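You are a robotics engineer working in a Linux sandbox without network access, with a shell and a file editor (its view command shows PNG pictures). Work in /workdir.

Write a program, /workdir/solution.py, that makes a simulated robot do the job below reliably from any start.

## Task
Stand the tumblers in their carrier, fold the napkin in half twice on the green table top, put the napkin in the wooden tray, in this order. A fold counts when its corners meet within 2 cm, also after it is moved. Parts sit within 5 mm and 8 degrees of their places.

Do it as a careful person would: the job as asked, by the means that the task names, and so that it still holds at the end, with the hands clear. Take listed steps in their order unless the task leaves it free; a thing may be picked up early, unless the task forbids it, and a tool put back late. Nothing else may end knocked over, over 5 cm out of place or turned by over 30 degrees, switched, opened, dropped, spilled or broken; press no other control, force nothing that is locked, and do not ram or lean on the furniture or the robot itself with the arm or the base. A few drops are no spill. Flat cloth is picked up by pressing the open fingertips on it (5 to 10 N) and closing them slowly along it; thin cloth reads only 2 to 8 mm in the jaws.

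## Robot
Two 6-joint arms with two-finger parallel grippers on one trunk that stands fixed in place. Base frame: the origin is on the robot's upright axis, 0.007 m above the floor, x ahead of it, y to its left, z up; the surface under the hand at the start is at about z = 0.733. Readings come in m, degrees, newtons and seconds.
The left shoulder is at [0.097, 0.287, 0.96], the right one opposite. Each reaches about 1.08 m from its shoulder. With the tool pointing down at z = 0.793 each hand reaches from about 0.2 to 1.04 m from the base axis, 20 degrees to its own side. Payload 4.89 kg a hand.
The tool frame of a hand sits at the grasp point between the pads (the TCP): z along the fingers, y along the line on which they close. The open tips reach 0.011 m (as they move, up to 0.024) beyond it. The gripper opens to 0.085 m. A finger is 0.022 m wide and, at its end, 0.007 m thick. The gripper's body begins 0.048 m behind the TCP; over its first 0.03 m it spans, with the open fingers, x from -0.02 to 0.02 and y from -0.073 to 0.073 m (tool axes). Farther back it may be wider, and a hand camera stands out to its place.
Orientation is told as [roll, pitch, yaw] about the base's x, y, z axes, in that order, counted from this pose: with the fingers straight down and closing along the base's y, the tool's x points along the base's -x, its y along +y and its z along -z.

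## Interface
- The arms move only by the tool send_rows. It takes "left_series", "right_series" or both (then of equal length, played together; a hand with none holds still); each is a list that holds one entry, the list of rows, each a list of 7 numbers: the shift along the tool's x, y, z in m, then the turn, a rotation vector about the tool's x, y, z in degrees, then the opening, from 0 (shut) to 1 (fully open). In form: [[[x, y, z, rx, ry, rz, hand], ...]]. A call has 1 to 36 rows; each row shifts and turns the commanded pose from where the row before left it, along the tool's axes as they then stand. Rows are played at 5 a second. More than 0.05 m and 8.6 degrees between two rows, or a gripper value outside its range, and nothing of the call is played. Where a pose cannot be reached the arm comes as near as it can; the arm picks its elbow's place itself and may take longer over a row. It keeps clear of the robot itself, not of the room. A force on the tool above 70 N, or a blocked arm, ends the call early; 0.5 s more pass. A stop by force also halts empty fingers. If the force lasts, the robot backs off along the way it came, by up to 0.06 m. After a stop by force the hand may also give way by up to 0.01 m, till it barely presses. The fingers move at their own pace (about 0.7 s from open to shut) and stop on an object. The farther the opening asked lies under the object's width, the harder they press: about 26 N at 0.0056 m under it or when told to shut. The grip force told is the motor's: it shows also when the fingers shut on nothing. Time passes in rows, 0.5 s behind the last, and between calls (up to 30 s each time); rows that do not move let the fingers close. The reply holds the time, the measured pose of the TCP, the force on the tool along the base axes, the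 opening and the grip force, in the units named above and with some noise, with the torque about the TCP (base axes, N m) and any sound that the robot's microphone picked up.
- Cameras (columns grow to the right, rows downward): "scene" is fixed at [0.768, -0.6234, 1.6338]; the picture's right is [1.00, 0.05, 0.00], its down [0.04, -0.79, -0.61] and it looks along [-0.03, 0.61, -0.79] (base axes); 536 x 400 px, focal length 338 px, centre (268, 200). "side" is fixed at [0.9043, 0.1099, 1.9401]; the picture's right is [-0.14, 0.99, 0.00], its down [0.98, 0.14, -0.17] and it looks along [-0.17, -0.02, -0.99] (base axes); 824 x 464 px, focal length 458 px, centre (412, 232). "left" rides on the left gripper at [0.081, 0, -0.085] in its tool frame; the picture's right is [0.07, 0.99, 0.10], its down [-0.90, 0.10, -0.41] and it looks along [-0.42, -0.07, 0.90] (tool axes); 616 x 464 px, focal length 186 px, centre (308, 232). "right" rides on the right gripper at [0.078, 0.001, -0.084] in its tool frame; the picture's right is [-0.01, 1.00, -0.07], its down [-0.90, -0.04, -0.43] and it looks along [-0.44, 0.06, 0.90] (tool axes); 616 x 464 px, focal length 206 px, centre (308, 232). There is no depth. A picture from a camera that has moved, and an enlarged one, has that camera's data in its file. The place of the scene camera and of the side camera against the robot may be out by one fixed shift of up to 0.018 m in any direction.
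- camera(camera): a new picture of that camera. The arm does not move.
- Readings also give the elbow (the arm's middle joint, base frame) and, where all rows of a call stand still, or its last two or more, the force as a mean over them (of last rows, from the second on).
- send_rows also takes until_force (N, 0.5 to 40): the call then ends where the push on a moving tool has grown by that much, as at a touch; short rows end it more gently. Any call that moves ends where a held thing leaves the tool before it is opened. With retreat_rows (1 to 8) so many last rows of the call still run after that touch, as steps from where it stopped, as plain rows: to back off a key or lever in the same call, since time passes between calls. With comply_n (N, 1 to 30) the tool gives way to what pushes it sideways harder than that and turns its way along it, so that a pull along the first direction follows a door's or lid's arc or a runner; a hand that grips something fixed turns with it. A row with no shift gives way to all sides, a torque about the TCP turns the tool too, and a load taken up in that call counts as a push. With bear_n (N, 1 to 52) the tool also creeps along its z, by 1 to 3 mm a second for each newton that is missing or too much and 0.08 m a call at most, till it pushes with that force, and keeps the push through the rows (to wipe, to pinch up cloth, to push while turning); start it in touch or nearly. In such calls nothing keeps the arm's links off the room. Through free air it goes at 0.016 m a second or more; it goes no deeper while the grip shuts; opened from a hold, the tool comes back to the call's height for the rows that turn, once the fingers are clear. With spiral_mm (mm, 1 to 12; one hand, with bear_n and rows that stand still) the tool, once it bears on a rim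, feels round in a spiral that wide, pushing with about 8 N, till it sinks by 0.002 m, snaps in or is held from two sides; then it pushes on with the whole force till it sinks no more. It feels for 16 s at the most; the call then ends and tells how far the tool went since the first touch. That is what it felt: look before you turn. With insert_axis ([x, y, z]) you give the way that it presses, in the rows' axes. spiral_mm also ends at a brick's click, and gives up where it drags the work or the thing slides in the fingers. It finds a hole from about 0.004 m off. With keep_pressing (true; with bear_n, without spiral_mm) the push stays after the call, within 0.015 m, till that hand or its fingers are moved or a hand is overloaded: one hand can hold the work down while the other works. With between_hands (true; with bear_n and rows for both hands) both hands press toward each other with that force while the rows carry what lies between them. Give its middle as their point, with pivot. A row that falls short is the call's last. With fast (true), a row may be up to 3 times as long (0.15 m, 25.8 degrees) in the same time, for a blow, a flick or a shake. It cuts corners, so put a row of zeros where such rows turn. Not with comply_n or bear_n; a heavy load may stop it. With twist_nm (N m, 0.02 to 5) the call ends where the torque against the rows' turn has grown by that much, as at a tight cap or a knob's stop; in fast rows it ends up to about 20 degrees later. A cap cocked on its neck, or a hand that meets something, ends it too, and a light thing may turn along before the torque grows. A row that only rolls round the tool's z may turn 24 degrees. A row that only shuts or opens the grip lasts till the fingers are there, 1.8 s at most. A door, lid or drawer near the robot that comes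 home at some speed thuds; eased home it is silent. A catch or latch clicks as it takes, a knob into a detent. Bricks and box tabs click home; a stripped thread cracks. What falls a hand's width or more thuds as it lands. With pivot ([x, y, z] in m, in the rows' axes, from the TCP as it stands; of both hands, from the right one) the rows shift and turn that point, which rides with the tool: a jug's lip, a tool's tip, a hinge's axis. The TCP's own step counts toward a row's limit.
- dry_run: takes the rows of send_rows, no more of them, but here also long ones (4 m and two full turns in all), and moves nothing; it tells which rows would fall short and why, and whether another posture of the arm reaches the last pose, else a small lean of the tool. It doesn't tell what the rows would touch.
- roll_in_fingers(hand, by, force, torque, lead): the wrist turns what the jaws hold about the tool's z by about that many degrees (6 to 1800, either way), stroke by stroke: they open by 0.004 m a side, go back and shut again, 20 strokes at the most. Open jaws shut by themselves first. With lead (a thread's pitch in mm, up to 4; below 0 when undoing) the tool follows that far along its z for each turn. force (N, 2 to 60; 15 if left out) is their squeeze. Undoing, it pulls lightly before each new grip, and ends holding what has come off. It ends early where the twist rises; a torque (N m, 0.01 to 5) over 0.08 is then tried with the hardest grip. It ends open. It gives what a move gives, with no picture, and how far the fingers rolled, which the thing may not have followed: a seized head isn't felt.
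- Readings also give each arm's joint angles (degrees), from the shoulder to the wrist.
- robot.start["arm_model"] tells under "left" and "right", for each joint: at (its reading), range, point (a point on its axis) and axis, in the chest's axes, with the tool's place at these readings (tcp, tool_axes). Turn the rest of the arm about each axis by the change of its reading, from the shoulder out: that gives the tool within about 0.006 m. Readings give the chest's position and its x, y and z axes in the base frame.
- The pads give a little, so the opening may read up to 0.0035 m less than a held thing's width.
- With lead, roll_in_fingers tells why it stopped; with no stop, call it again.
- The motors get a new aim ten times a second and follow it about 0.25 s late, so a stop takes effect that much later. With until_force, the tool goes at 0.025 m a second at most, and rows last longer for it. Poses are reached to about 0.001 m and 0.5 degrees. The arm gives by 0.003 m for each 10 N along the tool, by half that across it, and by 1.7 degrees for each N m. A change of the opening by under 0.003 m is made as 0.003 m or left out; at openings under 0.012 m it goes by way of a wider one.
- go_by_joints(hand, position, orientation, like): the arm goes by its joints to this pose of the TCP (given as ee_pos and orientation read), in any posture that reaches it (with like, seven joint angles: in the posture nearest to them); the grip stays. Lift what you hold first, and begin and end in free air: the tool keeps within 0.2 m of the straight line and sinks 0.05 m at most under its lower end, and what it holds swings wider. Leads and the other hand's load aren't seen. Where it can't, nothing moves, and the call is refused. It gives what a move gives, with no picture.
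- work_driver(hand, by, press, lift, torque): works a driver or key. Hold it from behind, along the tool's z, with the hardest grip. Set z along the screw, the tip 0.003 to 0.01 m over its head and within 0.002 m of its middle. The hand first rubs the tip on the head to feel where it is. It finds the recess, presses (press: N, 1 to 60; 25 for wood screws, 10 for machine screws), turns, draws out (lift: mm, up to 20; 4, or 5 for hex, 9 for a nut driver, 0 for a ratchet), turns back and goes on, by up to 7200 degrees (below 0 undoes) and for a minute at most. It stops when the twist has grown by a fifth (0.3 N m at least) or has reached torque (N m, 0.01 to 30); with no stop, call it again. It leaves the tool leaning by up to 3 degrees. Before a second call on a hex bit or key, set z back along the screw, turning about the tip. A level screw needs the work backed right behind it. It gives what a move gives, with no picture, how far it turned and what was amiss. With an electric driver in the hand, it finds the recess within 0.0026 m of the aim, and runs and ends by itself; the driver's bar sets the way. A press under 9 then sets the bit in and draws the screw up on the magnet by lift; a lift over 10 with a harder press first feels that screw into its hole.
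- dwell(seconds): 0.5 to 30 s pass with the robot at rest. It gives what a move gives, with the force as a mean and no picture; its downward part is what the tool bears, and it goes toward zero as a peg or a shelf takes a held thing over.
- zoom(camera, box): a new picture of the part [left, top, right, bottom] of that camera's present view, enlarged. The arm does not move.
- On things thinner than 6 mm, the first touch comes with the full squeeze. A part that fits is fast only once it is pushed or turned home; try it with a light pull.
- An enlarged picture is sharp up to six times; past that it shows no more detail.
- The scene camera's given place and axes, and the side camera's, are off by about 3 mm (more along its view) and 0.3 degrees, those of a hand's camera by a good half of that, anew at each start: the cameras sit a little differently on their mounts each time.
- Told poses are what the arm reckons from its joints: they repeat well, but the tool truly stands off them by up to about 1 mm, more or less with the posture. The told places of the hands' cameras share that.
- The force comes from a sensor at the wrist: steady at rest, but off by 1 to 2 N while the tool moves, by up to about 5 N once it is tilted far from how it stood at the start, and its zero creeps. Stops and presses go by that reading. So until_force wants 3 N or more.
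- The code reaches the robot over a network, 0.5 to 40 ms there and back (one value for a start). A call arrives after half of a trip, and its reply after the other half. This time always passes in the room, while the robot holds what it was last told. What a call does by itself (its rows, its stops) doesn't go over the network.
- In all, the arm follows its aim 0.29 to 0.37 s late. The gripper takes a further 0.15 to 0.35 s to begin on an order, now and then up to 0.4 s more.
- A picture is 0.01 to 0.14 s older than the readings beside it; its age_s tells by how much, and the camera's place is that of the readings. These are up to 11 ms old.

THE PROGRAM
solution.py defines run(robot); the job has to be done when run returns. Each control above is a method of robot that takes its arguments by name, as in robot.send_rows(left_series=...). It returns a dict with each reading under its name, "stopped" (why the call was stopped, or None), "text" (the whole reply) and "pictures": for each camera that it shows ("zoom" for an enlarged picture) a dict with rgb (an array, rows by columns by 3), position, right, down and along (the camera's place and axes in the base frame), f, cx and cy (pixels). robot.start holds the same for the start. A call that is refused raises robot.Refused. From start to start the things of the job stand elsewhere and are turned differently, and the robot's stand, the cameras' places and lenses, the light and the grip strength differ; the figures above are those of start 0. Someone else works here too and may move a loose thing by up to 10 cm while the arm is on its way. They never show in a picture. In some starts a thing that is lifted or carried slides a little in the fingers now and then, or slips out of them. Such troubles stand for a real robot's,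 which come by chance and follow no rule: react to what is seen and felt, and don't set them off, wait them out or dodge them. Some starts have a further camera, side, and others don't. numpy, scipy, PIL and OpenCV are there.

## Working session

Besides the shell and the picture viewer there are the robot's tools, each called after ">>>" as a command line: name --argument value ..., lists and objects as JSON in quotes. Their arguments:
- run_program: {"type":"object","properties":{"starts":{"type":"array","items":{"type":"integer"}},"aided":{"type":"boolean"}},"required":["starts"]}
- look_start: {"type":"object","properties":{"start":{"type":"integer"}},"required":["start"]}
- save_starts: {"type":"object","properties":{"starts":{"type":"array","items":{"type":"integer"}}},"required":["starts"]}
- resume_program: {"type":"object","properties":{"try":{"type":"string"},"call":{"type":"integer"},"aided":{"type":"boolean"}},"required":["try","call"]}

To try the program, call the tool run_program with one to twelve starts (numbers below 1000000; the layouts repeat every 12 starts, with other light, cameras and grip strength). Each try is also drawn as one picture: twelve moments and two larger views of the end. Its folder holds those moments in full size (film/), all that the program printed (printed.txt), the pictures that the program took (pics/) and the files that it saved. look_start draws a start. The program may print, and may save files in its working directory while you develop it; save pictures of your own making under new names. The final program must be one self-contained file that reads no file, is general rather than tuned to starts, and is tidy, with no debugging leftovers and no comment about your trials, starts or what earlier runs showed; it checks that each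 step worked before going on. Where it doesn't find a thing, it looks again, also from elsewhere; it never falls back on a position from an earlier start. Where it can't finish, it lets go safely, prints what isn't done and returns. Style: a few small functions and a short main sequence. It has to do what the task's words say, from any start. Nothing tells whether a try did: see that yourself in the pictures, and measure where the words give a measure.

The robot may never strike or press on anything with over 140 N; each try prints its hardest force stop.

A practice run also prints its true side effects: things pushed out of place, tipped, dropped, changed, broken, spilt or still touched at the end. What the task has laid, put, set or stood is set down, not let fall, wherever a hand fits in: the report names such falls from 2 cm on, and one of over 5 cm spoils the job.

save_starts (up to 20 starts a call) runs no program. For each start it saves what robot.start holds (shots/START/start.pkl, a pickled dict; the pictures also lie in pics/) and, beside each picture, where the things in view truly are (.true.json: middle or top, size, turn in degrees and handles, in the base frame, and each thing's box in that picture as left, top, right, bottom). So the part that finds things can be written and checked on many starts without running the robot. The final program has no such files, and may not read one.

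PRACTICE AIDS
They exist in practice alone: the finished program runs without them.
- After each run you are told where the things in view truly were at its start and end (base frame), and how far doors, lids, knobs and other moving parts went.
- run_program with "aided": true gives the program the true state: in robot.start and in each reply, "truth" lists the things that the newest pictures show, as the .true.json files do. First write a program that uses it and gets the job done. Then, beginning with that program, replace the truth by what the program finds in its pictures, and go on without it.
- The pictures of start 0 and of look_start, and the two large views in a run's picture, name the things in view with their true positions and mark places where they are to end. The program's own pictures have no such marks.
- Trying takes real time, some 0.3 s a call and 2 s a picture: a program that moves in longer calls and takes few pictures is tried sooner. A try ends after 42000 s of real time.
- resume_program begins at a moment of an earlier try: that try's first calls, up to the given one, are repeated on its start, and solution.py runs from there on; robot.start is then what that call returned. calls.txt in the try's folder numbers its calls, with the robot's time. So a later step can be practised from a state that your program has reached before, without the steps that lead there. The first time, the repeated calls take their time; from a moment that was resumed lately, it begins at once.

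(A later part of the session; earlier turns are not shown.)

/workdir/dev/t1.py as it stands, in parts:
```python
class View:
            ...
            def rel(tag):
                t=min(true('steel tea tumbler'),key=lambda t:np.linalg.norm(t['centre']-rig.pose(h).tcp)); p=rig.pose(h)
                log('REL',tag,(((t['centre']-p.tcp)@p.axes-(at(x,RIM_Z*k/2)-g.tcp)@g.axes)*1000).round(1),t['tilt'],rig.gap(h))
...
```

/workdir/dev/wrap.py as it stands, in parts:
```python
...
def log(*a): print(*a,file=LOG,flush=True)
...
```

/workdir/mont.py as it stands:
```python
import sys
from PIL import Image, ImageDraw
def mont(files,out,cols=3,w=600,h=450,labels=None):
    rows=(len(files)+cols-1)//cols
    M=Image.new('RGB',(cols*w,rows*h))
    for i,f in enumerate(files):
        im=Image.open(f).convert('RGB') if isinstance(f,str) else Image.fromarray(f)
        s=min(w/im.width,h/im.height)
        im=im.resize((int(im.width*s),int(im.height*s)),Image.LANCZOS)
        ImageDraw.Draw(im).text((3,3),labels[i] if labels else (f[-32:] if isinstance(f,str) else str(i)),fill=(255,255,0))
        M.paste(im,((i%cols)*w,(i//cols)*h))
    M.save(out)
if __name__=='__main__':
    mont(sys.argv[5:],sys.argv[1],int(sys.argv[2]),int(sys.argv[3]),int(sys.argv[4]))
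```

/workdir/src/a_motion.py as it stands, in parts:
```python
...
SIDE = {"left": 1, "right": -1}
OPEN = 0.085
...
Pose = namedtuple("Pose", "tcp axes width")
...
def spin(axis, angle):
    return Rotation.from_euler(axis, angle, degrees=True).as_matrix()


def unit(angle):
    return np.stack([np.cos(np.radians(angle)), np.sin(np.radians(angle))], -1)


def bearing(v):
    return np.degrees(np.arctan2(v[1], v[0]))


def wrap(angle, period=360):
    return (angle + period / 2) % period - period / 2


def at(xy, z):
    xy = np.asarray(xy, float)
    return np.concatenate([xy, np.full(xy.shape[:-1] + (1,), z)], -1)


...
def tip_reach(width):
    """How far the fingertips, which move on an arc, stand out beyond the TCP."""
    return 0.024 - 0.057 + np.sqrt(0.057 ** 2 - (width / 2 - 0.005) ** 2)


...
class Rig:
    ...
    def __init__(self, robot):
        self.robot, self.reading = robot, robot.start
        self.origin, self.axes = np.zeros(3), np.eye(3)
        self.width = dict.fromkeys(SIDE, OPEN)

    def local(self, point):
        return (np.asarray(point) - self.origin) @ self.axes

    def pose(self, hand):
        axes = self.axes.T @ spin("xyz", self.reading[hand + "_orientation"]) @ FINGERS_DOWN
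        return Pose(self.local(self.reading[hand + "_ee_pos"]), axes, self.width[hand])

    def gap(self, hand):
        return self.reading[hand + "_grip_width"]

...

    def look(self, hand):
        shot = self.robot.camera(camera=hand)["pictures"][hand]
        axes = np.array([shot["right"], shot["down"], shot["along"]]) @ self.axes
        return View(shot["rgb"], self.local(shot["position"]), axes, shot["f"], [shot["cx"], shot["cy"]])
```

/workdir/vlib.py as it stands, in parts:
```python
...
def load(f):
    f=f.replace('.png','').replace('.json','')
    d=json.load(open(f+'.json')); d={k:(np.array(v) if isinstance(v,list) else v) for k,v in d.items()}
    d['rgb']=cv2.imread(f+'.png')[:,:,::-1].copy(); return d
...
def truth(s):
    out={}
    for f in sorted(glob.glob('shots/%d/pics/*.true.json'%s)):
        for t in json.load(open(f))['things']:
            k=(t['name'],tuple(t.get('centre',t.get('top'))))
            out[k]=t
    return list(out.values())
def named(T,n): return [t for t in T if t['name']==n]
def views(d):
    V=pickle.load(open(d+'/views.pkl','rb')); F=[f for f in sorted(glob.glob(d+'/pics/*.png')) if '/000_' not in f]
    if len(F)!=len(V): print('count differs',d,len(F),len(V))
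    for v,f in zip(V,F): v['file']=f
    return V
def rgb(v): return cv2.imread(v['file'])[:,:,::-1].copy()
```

View /workdir/v/a.png

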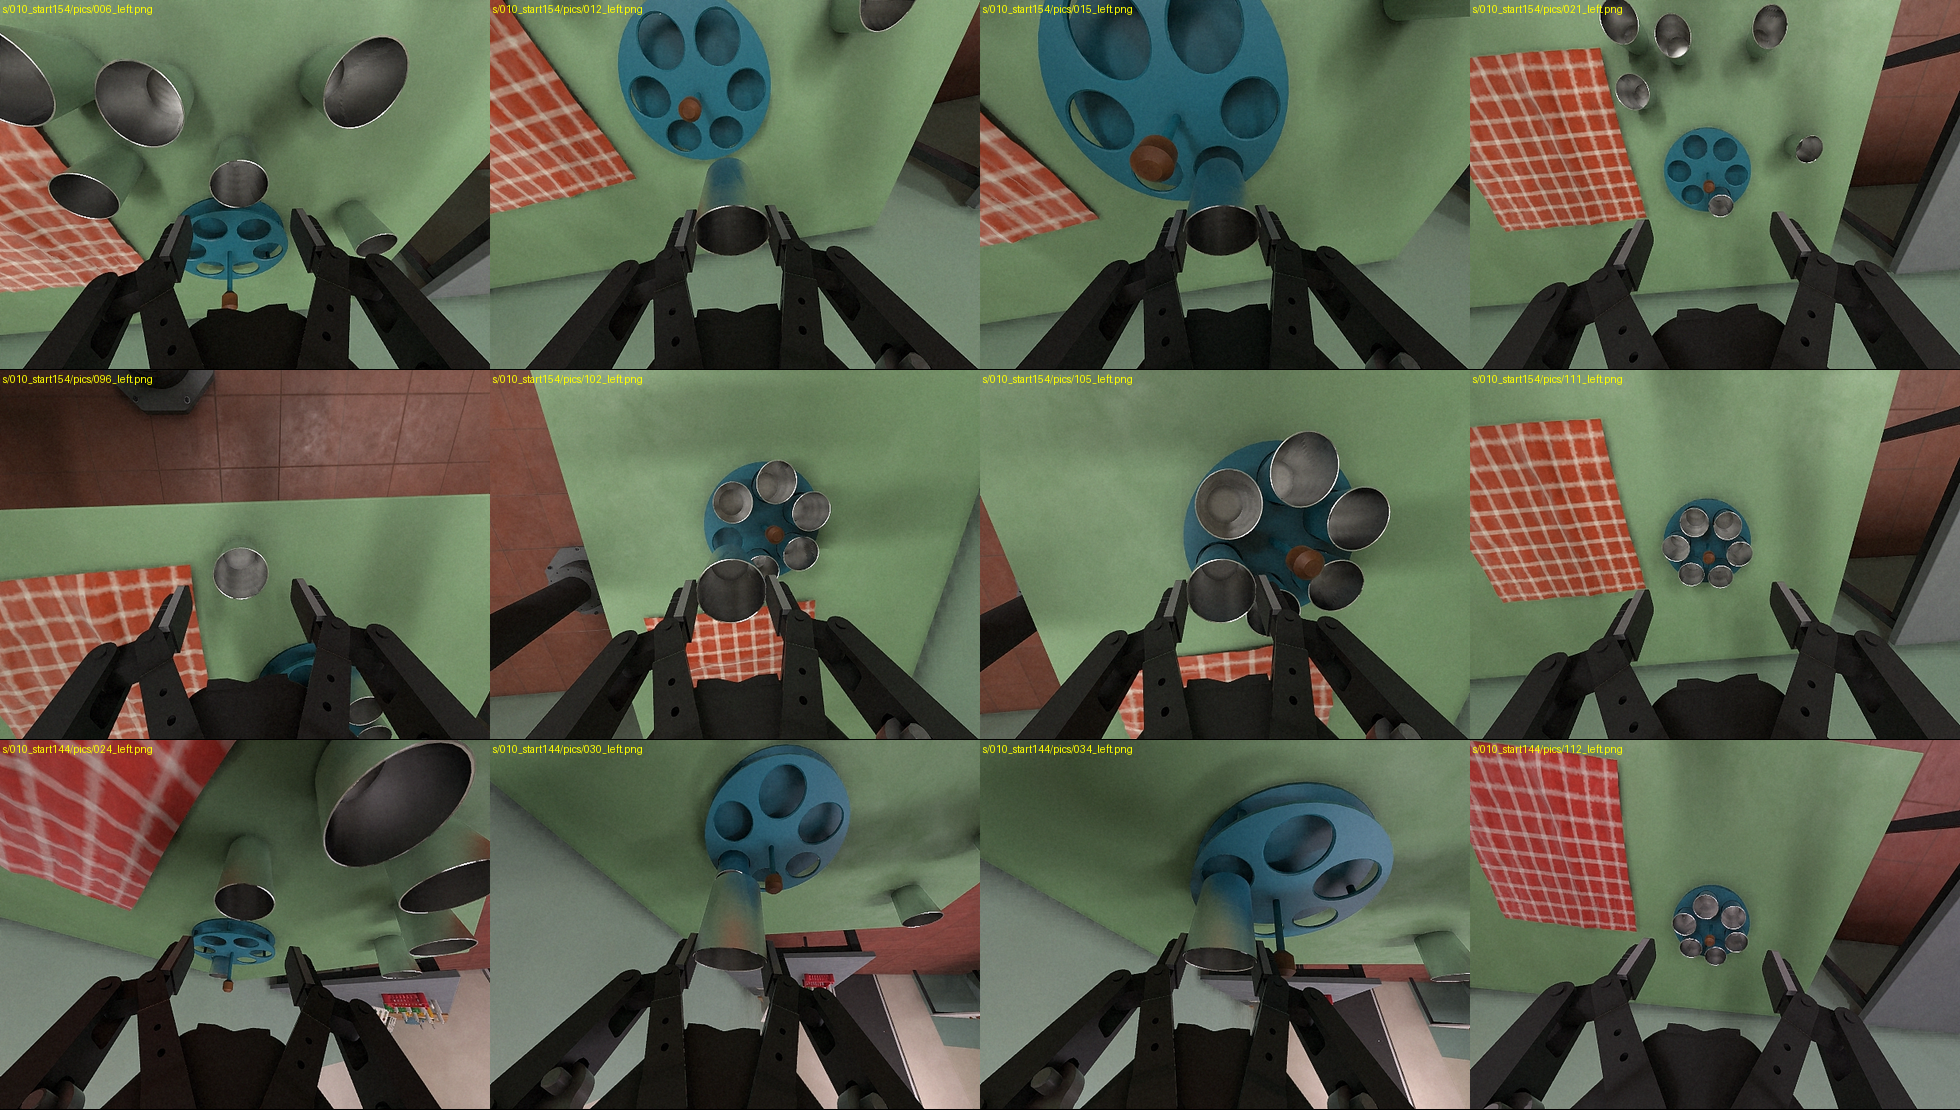

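```bash
cd /workdir && cat > src/b_vision.py <<'EOF'
# ---------------------------------------------------------------- seeing

def hand_boxes(width):
    """One half (y > 0) of the hand as boxes in tool axes; the first five show in its camera."""
    w, t = width / 2, tip_reach(width)
    return np.array([
        [[-0.011, w, t - 0.04], [0.011, w + 0.008, t]],
        [[-0.011, w, t - 0.04], [0.011, w + 0.016, t - 0.024]],
        [[-0.02, 0, -0.08], [0.02, w + 0.013, t - 0.039]],
        [[-0.014, 0, -0.08], [0.014, w + 0.031, t - 0.04]],
        [[-0.03, 0, -0.085], [0.03, 0.07, -0.065]],
        [[0, 0, -0.13], [0.11, 0.045, -0.062]],
        [[-0.075, 0, -0.2], [0.045, 0.06, -0.085]],
    ])


class View:
    """A picture as tints: red, blue and brightness, each relative to the table's green."""

    def __init__(self, rgb, place, axes, f, centre, pose):
        self.place, self.axes, self.f, self.centre = place, axes, f, np.array(centre)
        logs = np.log(cv2.GaussianBlur(rgb.astype(np.float32), (0, 0), 0.7) + 4)
        self.tint = np.dstack([logs[..., 0] - logs[..., 1], logs[..., 2] - logs[..., 1], logs.mean(2)])
        hidden = np.zeros(rgb.shape[:2], np.uint8)
        for box in hand_boxes(pose.width)[:5]:
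            for side in (1, -1):
                corners = np.array(np.meshgrid(*box.T)).reshape(3, -1).T * [1, side, 1]
                outline = self.pixels(pose.tcp + corners @ pose.axes.T).clip(-4000, 4000)
                cv2.fillConvexPoly(hidden, cv2.convexHull(outline.astype(np.int32)), 1)
        self.tint[ndimage.binary_dilation(hidden, iterations=5)] = np.nan
        top = self.sample(at(grid([0.3, place[1]], [0.3, 0.4], 0.008), 0))
        green = top[(top[..., 0] + top[..., 1] < -0.15) & (top[..., 1] < -0.03) & (top[..., 0] < 0.12)]
        self.tint -= np.median(green, 0) if len(green) else np.nan

    def pixels(self, points):
        rays = (points - self.place) @ self.axes.T
        return self.centre - 0.5 + self.f * rays[..., :2] / np.maximum(rays[..., 2:], 1e-3)

    def sample(self, points):
        """The tints seen at these points; NaN where they are out of sight."""
        where = self.pixels(points).astype(np.float32).reshape(-1, points.shape[-2], 2)
        seen = cv2.remap(self.tint, where, None, cv2.INTER_LINEAR, borderValue=(np.nan,) * 3)
        return seen.reshape(points.shape)


def grid(centre, half, cell):
    spans = [np.arange(c - h, c + h, cell) for c, h in zip(centre, np.broadcast_to(half, 2))]
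    return np.stack(np.meshgrid(*spans, indexing="ij"), -1)


def circle(centre, radius, z, count=36):
    return at(np.asarray(centre)[..., None, :] + radius * unit(np.arange(count) * 360 / count), z)


def is_green(tint):
    return (abs(tint[..., 0]) < 0.2) & (tint[..., 0] + tint[..., 1] < 0.25)


def is_steel(tint):
    return (abs(tint[..., 0] + tint[..., 1] - 0.52) < 0.25) & (abs(tint[..., 0] - tint[..., 1]) < 0.17)


def is_blue(tint):
    return tint[..., 1] - tint[..., 0] > 0.4


def is_warm(tint):
    return (tint[..., 0] > 0.3) & (tint[..., 0] - tint[..., 1] > 0.1)


def is_red(tint):
    return tint[..., 0] + tint[..., 1] > 0.85


def largest(mask, weight=None):
    """The connected part of the mask that holds the most weight."""
    labels, count = ndimage.label(mask)
    if not count:
        return mask
    return labels == 1 + np.argmax(ndimage.sum(mask if weight is None else weight, labels, range(1, count + 1)))


def find_edge(view):
    """A point of the table's near edge and the bearing of its inward normal."""
    cells = grid([0, view.place[1]], [0.16, 0.4], 0.001)[:, ::8]
    tint = view.sample(at(cells, 0))
    top = ndimage.binary_opening(is_green(tint), np.ones((12, 1)))
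    first, columns = top.argmax(0), np.arange(top.shape[1])
    points = cells[first, columns][(first > 8) & is_warm(tint[first - 8, columns])]
    if len(points) < 20:
        return None
    fit = optimize.least_squares(lambda line: np.polyval(line, points[:, 1]) - points[:, 0],
                                 [0, np.median(points[:, 0])], loss="soft_l1", f_scale=0.001)
    return np.array([np.polyval(fit.x, view.place[1]), view.place[1]]), -np.degrees(np.arctan(fit.x[0]))


# Proportions of the tea set for a carrier 0.2 m wide; its real size is measured.
PLATE_R, PLATE_Z, HOLE_R, RING_R, SEAT_Z, KNOB_Z = 0.1, 0.03, 0.0263, 0.066, 0.004, 0.119
RIM_R, RIM_Z = 0.0275, 0.072

Carrier = namedtuple("Carrier", "x y turn size")


def holes(carrier):
    return np.array(carrier[:2]) + RING_R * carrier.size * unit(carrier.turn + np.arange(0, 360, 60))


def contrast(view, measure, centres, radius, z, blur):
    """How much the measure is higher just inside these circles than just outside them."""
    inner, outer = (measure(view.sample(circle(centres, radius + side, z))) * 1.0 for side in (-blur, blur))
    return np.nan_to_num(np.clip(inner - outer, -1, 1)).mean(-1)


def carrier_match(view, carrier, blur):
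    k = carrier.size
    plate = contrast(view, lambda t: np.clip(2 * (t[..., 1] - t[..., 0]), 0, 1.6) / 1.6, carrier[:2], PLATE_R * k, PLATE_Z * k, blur)
    empty = contrast(view, lambda t: np.where(is_blue(t), -3 * t[..., 2], np.nan), holes(carrier), HOLE_R * k, PLATE_Z * k, blur)
    full = contrast(view, is_steel, holes(carrier), RIM_R * k, (RIM_Z + SEAT_Z) * k, blur + 0.001)
    return 3 * plate + np.maximum(empty, 0.5 * full).sum()


def find_carrier(view):
    cells = grid([0.33, view.place[1]], [0.33, 0.6], 0.003)
    blue = largest(ndimage.binary_closing(is_blue(view.sample(at(cells, PLATE_Z))), iterations=4))
    if blue.sum() < 500:
        return None
    centre, radius = cv2.minEnclosingCircle(cells[blue].astype(np.float32))
    guesses = [Carrier(*centre, turn, radius / PLATE_R) for turn in range(0, 60, 4)]
    carrier = max(guesses, key=lambda guess: carrier_match(view, guess, 0.007))
    for blur in (0.007, 0.004, 0.002):
        simplex = np.array(carrier) + np.eye(5, 4) * blur * [1, 1, 800, 8]
        fit = optimize.minimize(lambda c: -carrier_match(view, Carrier(*c), blur), carrier, method="Nelder-Mead",
                                options={"initial_simplex": simplex, "maxfev": 120})
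        carrier = Carrier(*fit.x)
    QUAL[:] = [-fit.fun]
    return carrier if -fit.fun > 2 and 0.75 < carrier.size < 1.3 else None


def find_tumblers(view, size, centre, half, cell):
    """The middles of the round steel mouths of upright tumblers."""
    cells = grid(centre, half, cell)
    tint = view.sample(at(cells, RIM_Z * size))
    steel = (is_steel(tint) + 0.4 * np.isnan(tint[..., 0])).astype(np.float32)
    reach = round(1.3 * RIM_R * size / cell)
    radii = np.hypot(*np.mgrid[-reach:reach + 1, -reach:reach + 1]) * cell / (RIM_R * size)
    mouth, around = radii < 1, (radii >= 1) & (radii < 1.25)
    match = cv2.filter2D(steel, -1, mouth / mouth.sum() - around / around.sum(), borderType=cv2.BORDER_CONSTANT)
    found = []
    QUAL[:] = []
    while match.max() > 0.5:
        QUAL.append(match.max())
        found.append(cells.reshape(-1, 2)[match.argmax()])
        match[np.linalg.norm(cells - found[-1], axis=2) < 1.5 * RIM_R] = 0
    return found


QUAL = []
EOF
sed -i 's/shot\["f"\], \[shot\["cx"\], shot\["cy"\]\])/shot["f"], [shot["cx"], shot["cy"]],\n                    self.pose(hand)._replace(width=self.gap(hand)))/' src/a_motion.py
cat >> vlib.py <<'EOF'
def code(*parts):
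    import types; m=types.ModuleType('sol'); exec(compile(''.join(open(f).read() for f in sorted(glob.glob('/workdir/src/[a-z]_*.py'))),'sol','exec'),m.__dict__); return m
def mk(S,v): return S.View(rgb(v),v['place'],v['axes'],v['f'],v['centre'],S.Pose(*v['pose'][:2],v['gap']))
EOF
cat > /tmp/v.py <<'EOF'
import sys,time; sys.path.insert(0,'/workdir')
from vlib import *
S=code(); np.set_printoptions(precision=1)
for d in sorted(glob.glob('runs/010*')):
    V=views(d); o=[d[-3:]]; ce=[];te=[];ch=[];cnt=[]
    for i,v in enumerate(V):
        w=mk(S,v); T=v['truth']
        if i<2:
            e=S.find_edge(w); o.append('edge %.1f %.1f'%(e[0][0]*1000,e[1]) if e else 'edge None')
        if i==0 or not T['tumbler carrier']: continue
        c=T['tumbler carrier'][0]; k=c['size'][0]/.2; z=v['pose'][0][2]; P=np.array([t['centre'][:2] for t in T['steel tea tumbler']])
        if z>0.18:
            t=time.time(); C=S.find_carrier(w); t=time.time()-t
            (ce if z>0.25 else ch).append([*((np.array(C[:2])-c['centre'][:2])*1000),S.wrap(C.turn-c['yaw'],60),(C.size/k-1)*100,S.QUAL[0]] if C else [np.nan]*5)
            if z>0.25:
                F=S.find_tumblers(w,k,[.3,v['place'][1]],[.35,.6],.002); E=[np.linalg.norm(P-f,axis=1).min()*1000 for f in F]; cnt.append('%d/%.0f/%.2f'%(len(F),max(E),min(S.QUAL)))
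        elif v['gap']>0.065:
            x=v['pose'][0][:2]; F=S.find_tumblers(w,k,x,.06,.0007); p=P[np.linalg.norm(P-x,axis=1).argmin()]
            R=v['pose'][1]; y=R[:2,1]; f=min(F,key=lambda f:np.linalg.norm(f-x)) if F else p*np.nan
            te.append('(%.1f %.1f %.2f)'%((f-p)@[y[1],-y[0]]*1000,(f-p)@y*1000,max(S.QUAL+[0])))
    ce=np.array(ce); print(*o,'car first',ce[0],'mean',ce.mean(0),'sd',ce.std(0),'minq %.1f'%ce[:,4].min(),'held',np.abs(ch).max(0)); print('    ',*cnt,'|',*te)
print(t)
EOF
python3 /tmp/v.py
```

```text
144 edge -8.3 -0.2 edge -4.2 -0.5 car first [-0.1  1.9  0.4  0.4  5.5] mean [-1.8  2.   0.3  0.3  5.3] sd [0.7 0.3 0.2 0.3 0.9] minq 3.9 held [nan nan nan nan nan]
     6/3/0.84 7/630/0.50 6/5/0.56 6/5/0.58 6/3/0.57 6/4/0.77 6/3/0.87 | (-3.2 1.5 0.96) (-4.0 1.7 0.94) (-2.1 2.2 0.95) (-2.4 1.9 0.94) (-2.3 2.0 0.94) (-3.1 0.5 0.95)
145 edge -8.5 -0.3 edge -6.7 -0.1 car first [-2.2  3.   0.8 -0.2  3.9] mean [-2.4  2.1  0.4 -0.9  4.7] sd [0.2 0.4 0.2 0.4 0.8] minq 3.5 held [nan nan nan nan nan]
     6/7/0.67 5/3/0.74 5/3/0.75 5/3/0.75 5/3/0.79 5/3/0.78 5/4/0.81 6/2/0.77 | (-2.0 0.4 0.91) (-1.6 0.6 0.94) (-1.5 0.6 0.93) (nan nan 0.00) (nan nan 0.00) (-1.9 0.3 0.89) (-1.6 0.1 0.92) (-2.6 -0.5 0.91)
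146 edge -7.7 0.2 edge -8.8 0.1 car first [-3.5  1.7 -0.5 -0.2  5.8] mean [-3.7  1.7 -0.3 -0.4  5.7] sd [0.3 0.3 0.3 0.2 1.1] minq 3.9 held [nan nan nan nan nan]
     8/569/0.53 6/3/0.79 6/3/0.81 6/3/0.80 6/4/0.80 6/3/0.86 6/3/0.86 6/3/0.85 | (3.7 -2.9 0.97) (4.2 -3.2 0.95) (-4.3 1.1 0.95) (-3.4 1.0 0.96) (-3.4 1.7 0.97) (-3.9 1.5 0.94) (-3.1 0.6 0.96) (-3.8 1.8 0.93)
147 edge -10.4 -0.2 edge -3.5 -0.2 car first [-0.7  1.  -0.3 -0.5  5.7] mean [-1.1  0.8 -0.5 -1.   5.4] sd [0.3 0.3 0.1 0.2 1. ] minq 3.9 held [nan nan nan nan nan]
     6/4/0.88 6/3/0.86 6/3/0.87 6/3/0.85 6/3/0.83 6/3/0.84 6/2/0.83 | (-1.4 0.3 0.95) (-1.8 -0.1 0.94) (-1.2 0.3 0.93) (-1.9 0.1 0.93) (-2.0 -0.3 0.93) (-1.8 -0.3 0.91)
148 edge -11.8 -0.4 edge -2.1 -0.5 car first [ 0.2 -2.1  0.  -0.9  5.2] mean [-0.7 -0.8  0.  -1.   5.3] sd [0.4 0.6 0.2 0.1 1. ] minq 3.8 held [nan nan nan nan nan]
     6/7/0.82 5/7/0.70 5/5/0.71 5/7/0.70 5/5/0.81 6/4/0.83 6/4/0.80 | (-1.9 0.0 0.94) (-1.8 0.1 0.95) (-2.3 -0.4 0.96) (-1.4 0.3 0.94) (-2.7 -0.9 0.95) (-2.0 -0.4 0.95)
149 edge -6.9 0.3 edge -8.7 0.2 car first [-2.8  4.  -0.2 -1.2  3.3] mean [-2.8  4.  -0.2 -1.2  3.3] sd [0. 0. 0. 0. 0.] minq 3.3 held [nan nan nan nan nan]
     7/359/0.59 | (-3.0 1.4 0.93)
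150 edge -7.0 0.4 edge -6.1 0.2 car first [-0.4 -0.9 -0.3 -1.5  4.8] mean [-1.7 -0.4 -0.5 -1.3  4.4] sd [0.7 0.4 0.3 0.2 1.1] minq 2.7 held [nan nan nan nan nan]
     6/4/0.93 4/5/0.52 4/5/0.53 3/5/0.51 3/4/0.61 4/4/0.58 5/5/0.51 | (-0.4 -0.5 0.90) (-1.8 -0.5 0.81) (-1.2 0.3 0.95) (-1.1 0.7 0.95) (-0.8 0.6 0.95) (-1.5 -0.7 0.95)
151 edge -8.3 -0.6 edge -5.2 -0.8 car first [ 0.2  0.5 -0.7  0.2  5.2] mean [ 0.2  0.5 -0.7  0.2  5.2] sd [0. 0. 0. 0. 0.] minq 5.2 held [nan nan nan nan nan]
     6/4/0.84 | (-0.1 -0.1 0.87)
152 edge -9.2 0.3 edge -11.8 0.4 car first [-1.6  1.6 -0.2 -0.   5.1] mean [-1.8  1.4 -0.3  0.2  5.4] sd [0.2 0.2 0.2 0.2 0.9] minq 4.0 held [nan nan nan nan nan]
     7/443/0.51 6/3/0.76 6/2/0.81 6/3/0.81 6/3/0.80 6/2/0.77 6/3/0.80 | (-1.7 1.6 0.86) (-0.8 1.8 0.81) (-1.7 2.0 0.93) (-0.6 1.3 0.93) (-1.9 1.9 0.94) (-1.3 1.2 0.95)
153 edge -10.2 0.5 edge -7.9 0.4 car first [-1.2  3.4  0.4 -0.7  3.8] mean [-2.7  3.   0.5 -1.   4.2] sd [0.8 0.5 0.3 0.4 0.8] minq 2.9 held [nan nan nan nan nan]
     7/471/0.51 6/4/0.56 6/5/0.57 6/4/0.57 6/5/0.57 6/5/0.73 6/6/0.75 | (-2.6 2.2 0.84) (-4.4 1.4 0.92) (-3.4 1.8 0.93) (-3.7 2.2 0.93) (-3.7 1.7 0.93) (-4.6 2.2 0.93)
154 edge -9.6 -0.5 edge -1.0 -0.3 car first [ 1.7  1.3  0.7 -0.3  6.1] mean [ 1.2  1.4  0.3 -0.7  5.8] sd [0.3 0.1 0.3 0.2 1. ] minq 4.3 held [nan nan nan nan nan]
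     6/5/0.83 6/5/0.84 6/6/0.86 6/6/0.87 6/7/0.84 6/5/0.84 6/4/0.90 | (-0.1 1.9 0.94) (-0.5 1.2 0.93) (0.1 1.6 0.95) (-0.3 1.9 0.95) (0.3 1.4 0.95) (-0.9 0.8 0.96)
155 edge -8.4 -0.2 edge -5.6 -0.2 car first [-2.1 -1.3 -0.1 -0.6  5.1] mean [-3.6 -0.6 -0.2 -0.8  4.9] sd [0.6 0.3 0.2 0.3 0.9] minq 3.6 held [nan nan nan nan nan]
     7/521/0.51 5/5/0.76 5/5/0.73 5/5/0.76 5/7/0.71 6/5/0.73 6/5/0.73 6/5/0.74 | (-3.5 0.8 0.95) (-2.6 0.5 0.95) (-2.7 1.6 0.95) (-1.9 1.6 0.95) (nan nan 0.00) (nan nan 0.00) (-1.7 0.6 0.95) (-3.6 0.4 0.93)
0.10010719299316406
```

```bash
cd /workdir
cat > /tmp/v2.py <<'EOF'
import sys,time; sys.path.insert(0,'/workdir')
from vlib import *
from mont import mont
S=code(); ims=[]
for s,i in [(150,5),(150,21),(144,9),(146,1),(144,2),(153,6),(150,6),(145,2)]:
    v=views('runs/010_start%d'%s)[i]; w=mk(S,v); T=v['truth']; k=T['tumbler carrier'][0]['size'][0]/.2
    c,h=([.22,v['place'][1]],.3) if v['pose'][0][2]>.25 else (v['pose'][0][:2],.06)
    G=S.grid(c,h,h/230); P=S.at(G,.072*k); t=w.sample(P); uv=w.pixels(P).astype(np.float32)
    im=cv2.remap(rgb(v),uv,None,cv2.INTER_CUBIC); m=np.nan_to_num(np.dstack([t[...,0]*300+60,S.is_steel(t)*120,t[...,1]*300+60])).clip(0,255).astype(np.uint8)
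    for x in T['steel tea tumbler']:
        q=(x['centre'][:2]-G[0,0])/(h/230)
        for a in (im,m): cv2.circle(a,(int(q[1]*8),int(q[0]*8)),int(.0275*k/(h/230)*8),(255,255,0),1,shift=3)
    ims+=[im,m]
mont(ims,'v/a.png',6,320,320)
EOF
python3 /tmp/v2.py
```

```text
(no output)
```

View /workdir/v/a.png

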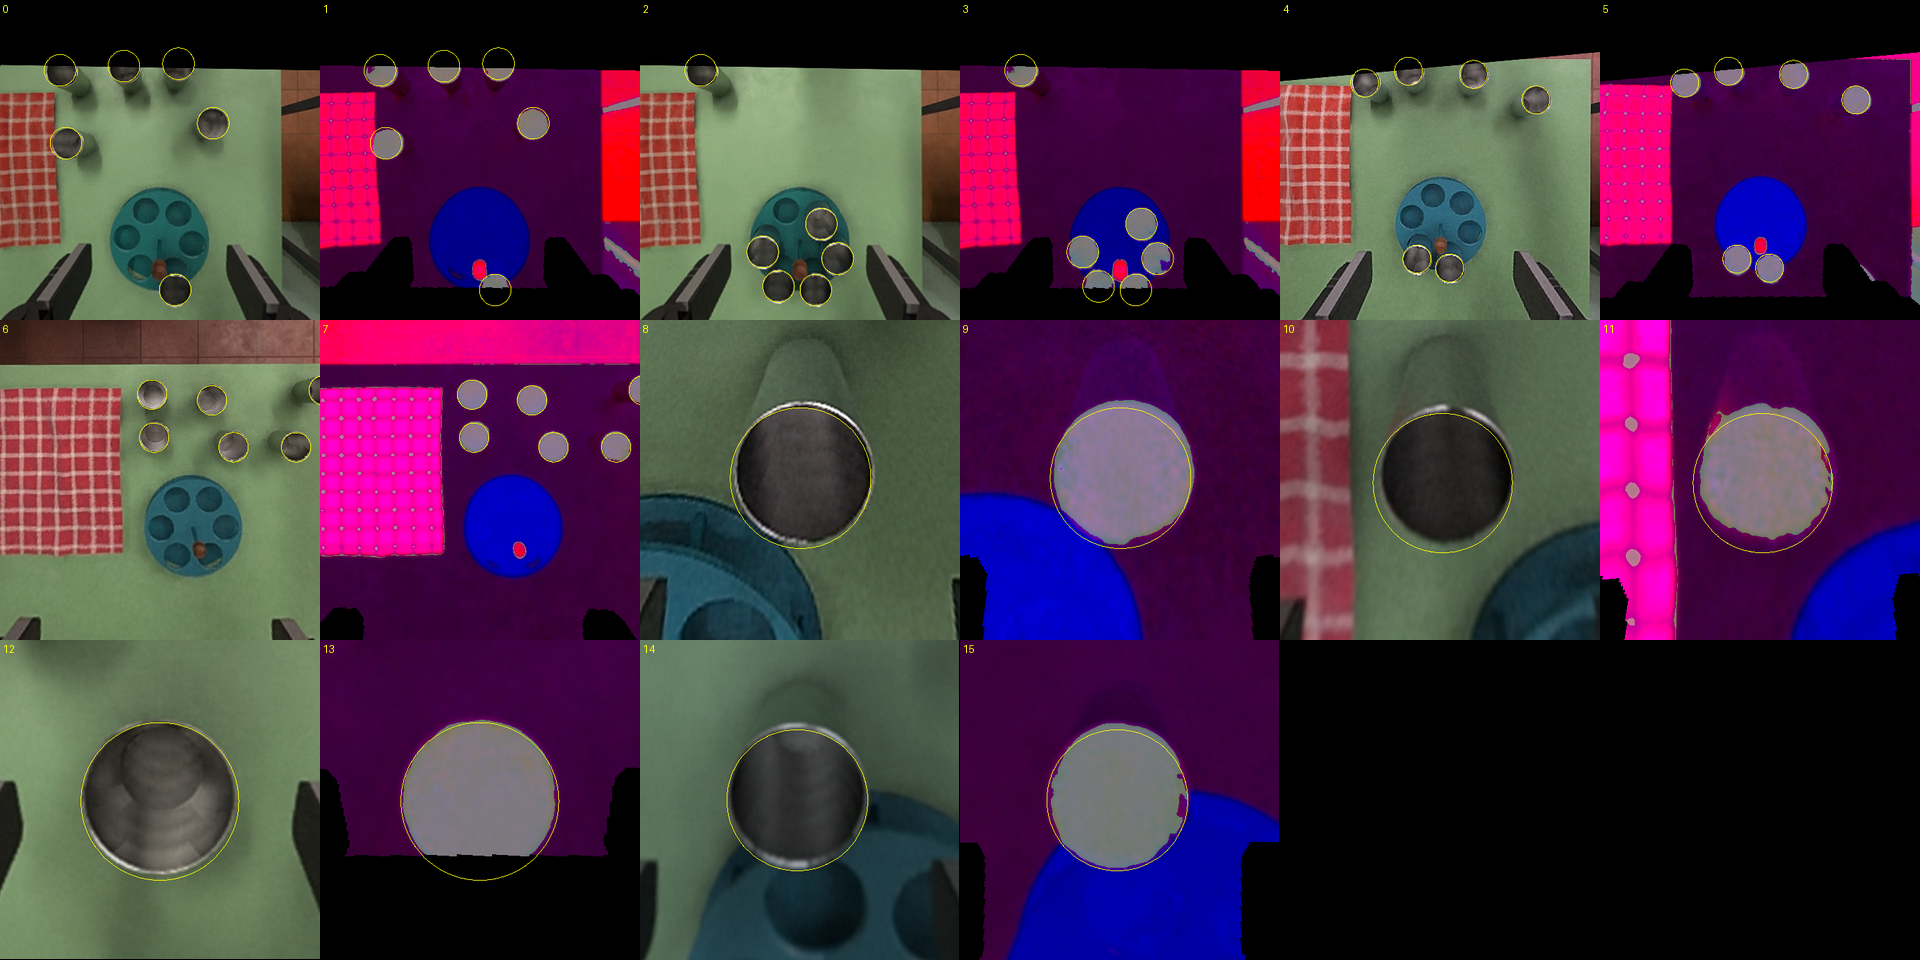

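```bash
cd /workdir && cat > /tmp/m.py <<'EOF'
import sys,time,os; sys.path.insert(0,'/workdir')
from vlib import *
S=code(); np.set_printoptions(precision=3)
A=[];P=[]
for s in os.listdir('shots'):
    d=pickle.load(open('shots/%s/start.pkl'%s,'rb'))
    P.append(d['left_ee_pos']+d['right_ee_pos']+d['left_orientation']+d['right_orientation'])
    for h in ('left','right'):
        p=d['pictures'][h]; R=S.spin('xyz',d[h+'_orientation'])@S.FINGERS_DOWN
        c=(np.array(p['position'])-d[h+'_ee_pos'])@R; a=np.array(p['along'])@R; r=np.array(p['right'])@R
        pitch=np.degrees(np.arctan2(-a[0],a[2])); hf=np.degrees(np.arctan(232/p['f']))
        A.append([*c,pitch,np.degrees(a[1]),np.degrees(r[0]),p['f'],pitch-hf,np.degrees(np.arctan2(c[0]-.011,.011-c[2])),np.degrees(np.arctan(308/p['f'])),*p['rgb'].shape[:2]])
A=np.array(A); print('x y z pitch yaw roll f top-of-picture fingertip-angle half-width'); print(np.percentile(A,[0,10,50,90,100],axis=0)); print(np.min(P,0),np.max(P,0)); print(np.sort(A[:,0]))
for d in sorted(glob.glob('runs/010*')):
    v=views(d)[1]; print(d[-3:],(v['place']-v['pose'][0])@v['pose'][1],v['f'],end='; ')
EOF
python3 /tmp/m.py
```

```text
x y z pitch yaw roll f top-of-picture fingertip-angle half-width
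[[  0.074  -0.005  -0.087  20.568  -3.856  -6.686 180.9   -29.845  33.812  53.417 464.    616.   ]
 [  0.075  -0.004  -0.085  21.522  -2.966  -3.968 184.18  -27.558  34.361  53.957 464.    616.   ]
 [  0.079   0.001  -0.083  26.188   0.184  -0.186 201.55  -23.15   35.858  56.8   464.    616.   ]
 [  0.083   0.005  -0.08   29.542   3.421   3.798 224.13  -18.999  37.374  59.121 464.    616.   ]
 [  0.085   0.007  -0.079  30.318   3.965   5.644 228.6   -15.433  38.074  59.573 464.    616.   ]]
[ 0.325  0.232  0.982  0.473 -0.265  0.981 -0.1   -0.1   -0.1   -0.1   -0.1   -0.1  ] [ 0.662  0.723  1.1    0.67  -0.019  1.099  0.1    0.1    0.1    0.1    0.1    0.1  ]
[0.074 0.074 0.074 0.074 0.074 0.075 0.075 0.075 0.075 0.076 0.076 0.076 0.076 0.076 0.076 0.076 0.076 0.076 0.076 0.076 0.077 0.077 0.077 0.077 0.077 0.077 0.077 0.077 0.077 0.078 0.078 0.078 0.078
 0.078 0.078 0.078 0.078 0.078 0.078 0.079 0.079 0.079 0.079 0.079 0.079 0.079 0.079 0.079 0.079 0.08  0.08  0.08  0.08  0.08  0.08  0.08  0.08  0.081 0.081 0.081 0.081 0.081 0.082 0.082 0.082 0.082
 0.082 0.082 0.082 0.083 0.083 0.083 0.083 0.083 0.083 0.084 0.084 0.084 0.084 0.085]
144 [ 0.083  0.    -0.085] 203.0; 145 [ 0.08   0.004 -0.08 ] 216.6; 146 [ 0.081  0.002 -0.084] 203.5; 147 [ 0.075 -0.005 -0.08 ] 196.3; 148 [ 0.076  0.001 -0.082] 220.1; 149 [ 0.076  0.004 -0.081] 184.9; 150 [ 0.079  0.001 -0.083] 207.1; 151 [ 0.078 -0.004 -0.079] 223.5; 152 [ 0.078  0.004 -0.086] 202.1; 153 [ 0.082 -0.002 -0.083] 189.1; 154 [ 0.08   0.001 -0.082] 218.8; 155 [ 0.074  0.003 -0.083] 203.3; 
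```

```bash
cd /workdir && python3 - <<'EOF'
s=open('src/b_vision.py').read()
s=s.replace('''        [[-0.02, 0, -0.08], [0.02, w + 0.013, t - 0.039]],
        [[-0.014, 0, -0.08], [0.014, w + 0.031, t - 0.04]],
        [[-0.03, 0, -0.085], [0.03, 0.07, -0.065]],''','''        [[-0.02, w - 0.012, -0.07], [0.02, w + 0.013, t - 0.039]],
        [[-0.014, w, -0.07], [0.014, w + 0.031, t - 0.04]],
        [[-0.02, 0, -0.078], [0.02, 0.073, -0.048]],''').replace("[[-0.075, 0, -0.2], [0.045, 0.06, -0.085]]","[[-0.07, 0, -0.2], [0.045, 0.07, -0.085]]")
s=s.replace("0.1, 0.03, 0.0263, 0.066, 0.004, 0.119","0.1, 0.028, 0.0263, 0.066, 0.004, 0.119").replace("RIM_R, RIM_Z = 0.0275, 0.072","RIM_R, RIM_Z = 0.0275, 0.071")
i=s.index('def find_carrier')
s=s[:i]+'''def find_discs(view, test, cells, z, radius, least):
    """The middles of the discs at this height that pass the colour test, the clearest first."""
    tint = view.sample(at(cells, z))
    cell = cells[1, 0, 0] - cells[0, 0, 0]
    reach = round(1.3 * radius / cell)
    radii = np.hypot(*np.mgrid[-reach:reach + 1, -reach:reach + 1]) * cell / radius
    disc, around = radii < 1, (radii >= 1) & (radii < 1.25)
    match = cv2.filter2D(test(tint).astype(np.float32), -1, disc / disc.sum() - around / around.sum(),
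                         borderType=cv2.BORDER_CONSTANT)
    found = []
    while match.max() > least:
        found.append(cells.reshape(-1, 2)[match.argmax()])
        match[np.linalg.norm(cells - found[-1], axis=2) < 1.5 * radius] = 0
    return found


def find_tumblers(view, size, cells):
    return find_discs(view, is_steel, cells, RIM_Z * size, RIM_R * size, 0.6)


def find_carrier(view):
    cells = grid([0.33, view.place[1]], [0.33, 0.6], 0.003)
    guesses = [Carrier(*centre, turn, size) for size in (0.85, 0.93, 1.01, 1.1, 1.2)
               for centre in find_discs(view, is_blue, cells, PLATE_Z, PLATE_R * size, 0.2)[:1]
               for turn in range(0, 60, 5)]
    if not guesses:
        return None
    carrier = max(guesses, key=lambda guess: carrier_match(view, guess, 0.007))
    for blur in (0.007, 0.004, 0.002):
        simplex = np.array(carrier) + np.eye(5, 4) * blur * [1, 1, 800, 8]
        fit = optimize.minimize(lambda c: -carrier_match(view, Carrier(*c), blur), carrier, method="Nelder-Mead",
                                options={"initial_simplex": simplex, "maxfev": 120})
        carrier = Carrier(*fit.x)
    return carrier if -fit.fun > 2 else None


def cloth_mask(tint, cell):
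    """The red checks, with the pale lines between and round them."""
    checks = ndimage.binary_opening(is_red(tint), iterations=round(0.004 / cell))
    near = ndimage.distance_transform_edt(~checks) * cell < 0.014
    return largest(ndimage.binary_fill_holes(near & is_warm(tint)), checks) & checks.any()


def find_napkin(view, cells=None):
    """The points of the table top that the napkin covers."""
    if cells is None:
        cells = grid([0.303, view.place[1]], [0.3, 0.7], 0.002)
    cloth = cloth_mask(view.sample(at(cells, 0.003)), 0.002)
    return cells[cloth] if cloth.sum() > 150 else None


Square = namedtuple("Square", "centre turn sides")


def frame_round(points):
    """The rectangle round the points that lies along most of their outline."""
    hull = cv2.convexHull(points.astype(np.float32))[:, 0].astype(float)
    edges = (hull - np.roll(hull, 1, 0)).T
    turns = np.arange(-45, 45, 0.25)
    votes = np.exp(-(wrap(turns[:, None] - bearing(edges), 90) / 5) ** 2) @ np.hypot(*edges)
    axes = unit(turns[votes.argmax()] + np.array([0, 90]))
    low, high = (hull @ axes.T).min(0), (hull @ axes.T).max(0)
    return Square((low + high) / 2 @ axes, turns[votes.argmax()], high - low)


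def corner(points, turn, signs):
    """The outermost corner on the side given by the signs of two axes, turned by turn."""
    axes = unit(turn + np.array([0, 90])) * np.array(signs)[:, None]
    out = points @ axes.T
    close = np.linalg.norm(out - out[out.sum(1).argmax()], axis=1) < 0.025
    return out[close].max(0) @ axes


def find_tray(view):
    cells = grid([0.303, view.place[1]], [0.3, 0.6], 0.002)
    tint = view.sample(at(cells, TRAY_Z))
    wood = is_warm(tint) & ~ndimage.binary_dilation(cloth_mask(tint, 0.002), iterations=2)
    wood = largest(ndimage.binary_opening(ndimage.binary_fill_holes(wood), np.ones((7, 7))))
    if wood.sum() < 5000:
        return None
    tray = frame_round(cells[wood])
    return tray if wood.sum() * 0.002 ** 2 > 0.85 * tray.sides.max() ** 2 else None


TRAY_Z = 0.02


'''
open('src/b_vision.py','w').write(s)
s=open('src/a_motion.py').read()
s=s.replace('''        self.width = dict.fromkeys(SIDE, OPEN)
''','''        self.width = dict.fromkeys(SIDE, OPEN)
        self.camera_error = dict.fromkeys(SIDE, np.zeros(3))
''')
i=s.index('    def look(self')
s=s[:i]+'''    def look(self, hand):
        shot = self.robot.camera(camera=hand)["pictures"][hand]
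        pose = self.pose(hand)._replace(width=self.gap(hand))
        place = self.local(shot["position"]) - pose.axes @ self.camera_error[hand]
        axes = np.array([shot["right"], shot["down"], shot["along"]]) @ self.axes
        return View(shot["rgb"], place, axes, shot["f"], [shot["cx"], shot["cy"]], pose)


'''
open('src/a_motion.py','w').write(s)
EOF
cat > /tmp/v3.py <<'EOF'
import sys,time; sys.path.insert(0,'/workdir')
from vlib import *
from mont import mont
S=code(); ims=[]; np.set_printoptions(precision=1)
for d in sorted(glob.glob('runs/010*')):
    v=views(d)[0]; w=mk(S,v); T=v['truth']; t0=time.time()
    G=S.grid([.26,v['place'][1]+.2],[.26,.45],.002); P=S.at(G,.003); t=w.sample(P)
    im=cv2.remap(rgb(v),w.pixels(P).astype(np.float32),None,cv2.INTER_CUBIC); im[S.is_red(t)]=(255,0,255)
    N=S.find_napkin(w); tr=S.find_tray(w); sq=S.frame_round(N)
    m=np.zeros(im.shape[:2],np.uint8); ij=((N-G[0,0])/.002).round().astype(int).clip(0,np.array(m.shape)-1); m[ij[:,0],ij[:,1]]=1
    m=cv2.morphologyEx(m,cv2.MORPH_CLOSE,np.ones((3,3)))
    cv2.drawContours(im,cv2.findContours(m,0,1)[0],-1,(255,255,0),1); ims.append(im)
    tt=named(truth(int(d[-3:])%12),'tea tray')[0]; c=(np.array(tt['top'])-v['origin'])@v['frame']
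    C=T['napkin'][0]['own_corners'][:,:2]
    print(d[-3:],sq.turn,sq.sides*1000,[(S.corner(N,sq.turn,s)-c_)*1000 for s,c_ in zip([(-1,1),(-1,-1)],C)],tr and ((tr.centre-c[:2])*1000,S.wrap(tr.turn-tt['yaw']+S.bearing(v['frame'][:,0]),90).round(1),(tr.sides-tt['size'][0])*1000),round(time.time()-t0,2))
mont(ims,'v/a.png',4,450,260)
EOF
python3 /tmp/v3.py
```

```text
144 -0.25 [362.2 354.3] [array([ 0. , -2.5]), array([-1.1,  0.4])] (array([-0.9,  0.8]), np.float64(-0.2), array([9.9, 8.2])) 0.09
145 -0.75 [348.6 342.7] [array([ 2.2, -3.1]), array([1.8, 9. ])] (array([-0.2,  1.2]), np.float64(0.5), array([9.7, 7.5])) 0.07
146 0.25 [364.  356.4] [array([-2.4, -0.3]), array([-2.5,  0.2])] (array([-4.9,  0. ]), np.float64(-0.2), array([9.7, 9.4])) 0.08
147 0.5 [362.8 359.9] [array([-3.2,  2.1]), array([-5.6,  1.4])] (array([-4.2,  1.3]), np.float64(-0.8), array([11.5, 10.6])) 0.07
148 0.75 [366.2 357.6] [array([-2.9,  2.7]), array([-3.1, -0.3])] (array([-3.6, -1.7]), np.float64(0.0), array([9.2, 8.8])) 0.07
149 1.0 [358.6 356. ] [array([-2.9,  1.5]), array([-2.5, -1.1])] (array([-3.7,  3.3]), np.float64(0.2), array([10.3, 13.6])) 0.07
150 2.25 [367.2 357.3] [array([-2.8,  3.1]), array([-2.6,  0. ])] (array([-1.4,  0.5]), np.float64(0.5), array([13.1, 12.6])) 0.08
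151 0.25 [366.4 358. ] [array([0.6, 2.1]), array([ 0.3, -0.5])] (array([-1.5,  3.1]), np.float64(0.2), array([ 9.2, 13.2])) 0.07
152 1.75 [111.2  79.7] [array([ 187.9, -257.7]), array([187.5,  59.9])] (array([ -2.8, 361.4]), np.float64(30.2), array([98.8, 92.1])) 0.07
153 1.0 [368.2 357.8] [array([-7.8,  6.2]), array([-5.7,  1.4])] (array([-6.7,  2.2]), np.float64(-0.2), array([11.4, 10.2])) 0.07
154 2.0 [366.1 357.1] [array([0.3, 2.5]), array([-0.5,  2.5])] (array([-1.9,  1.6]), np.float64(-0.2), array([13.3, 11.3])) 0.08
155 -0.5 [366.1 354.4] [array([-1.1, -2. ]), array([-2.4, -3.6])] (array([-3.3, -2.8]), np.float64(0.0), array([9.4, 8.1])) 0.07
```

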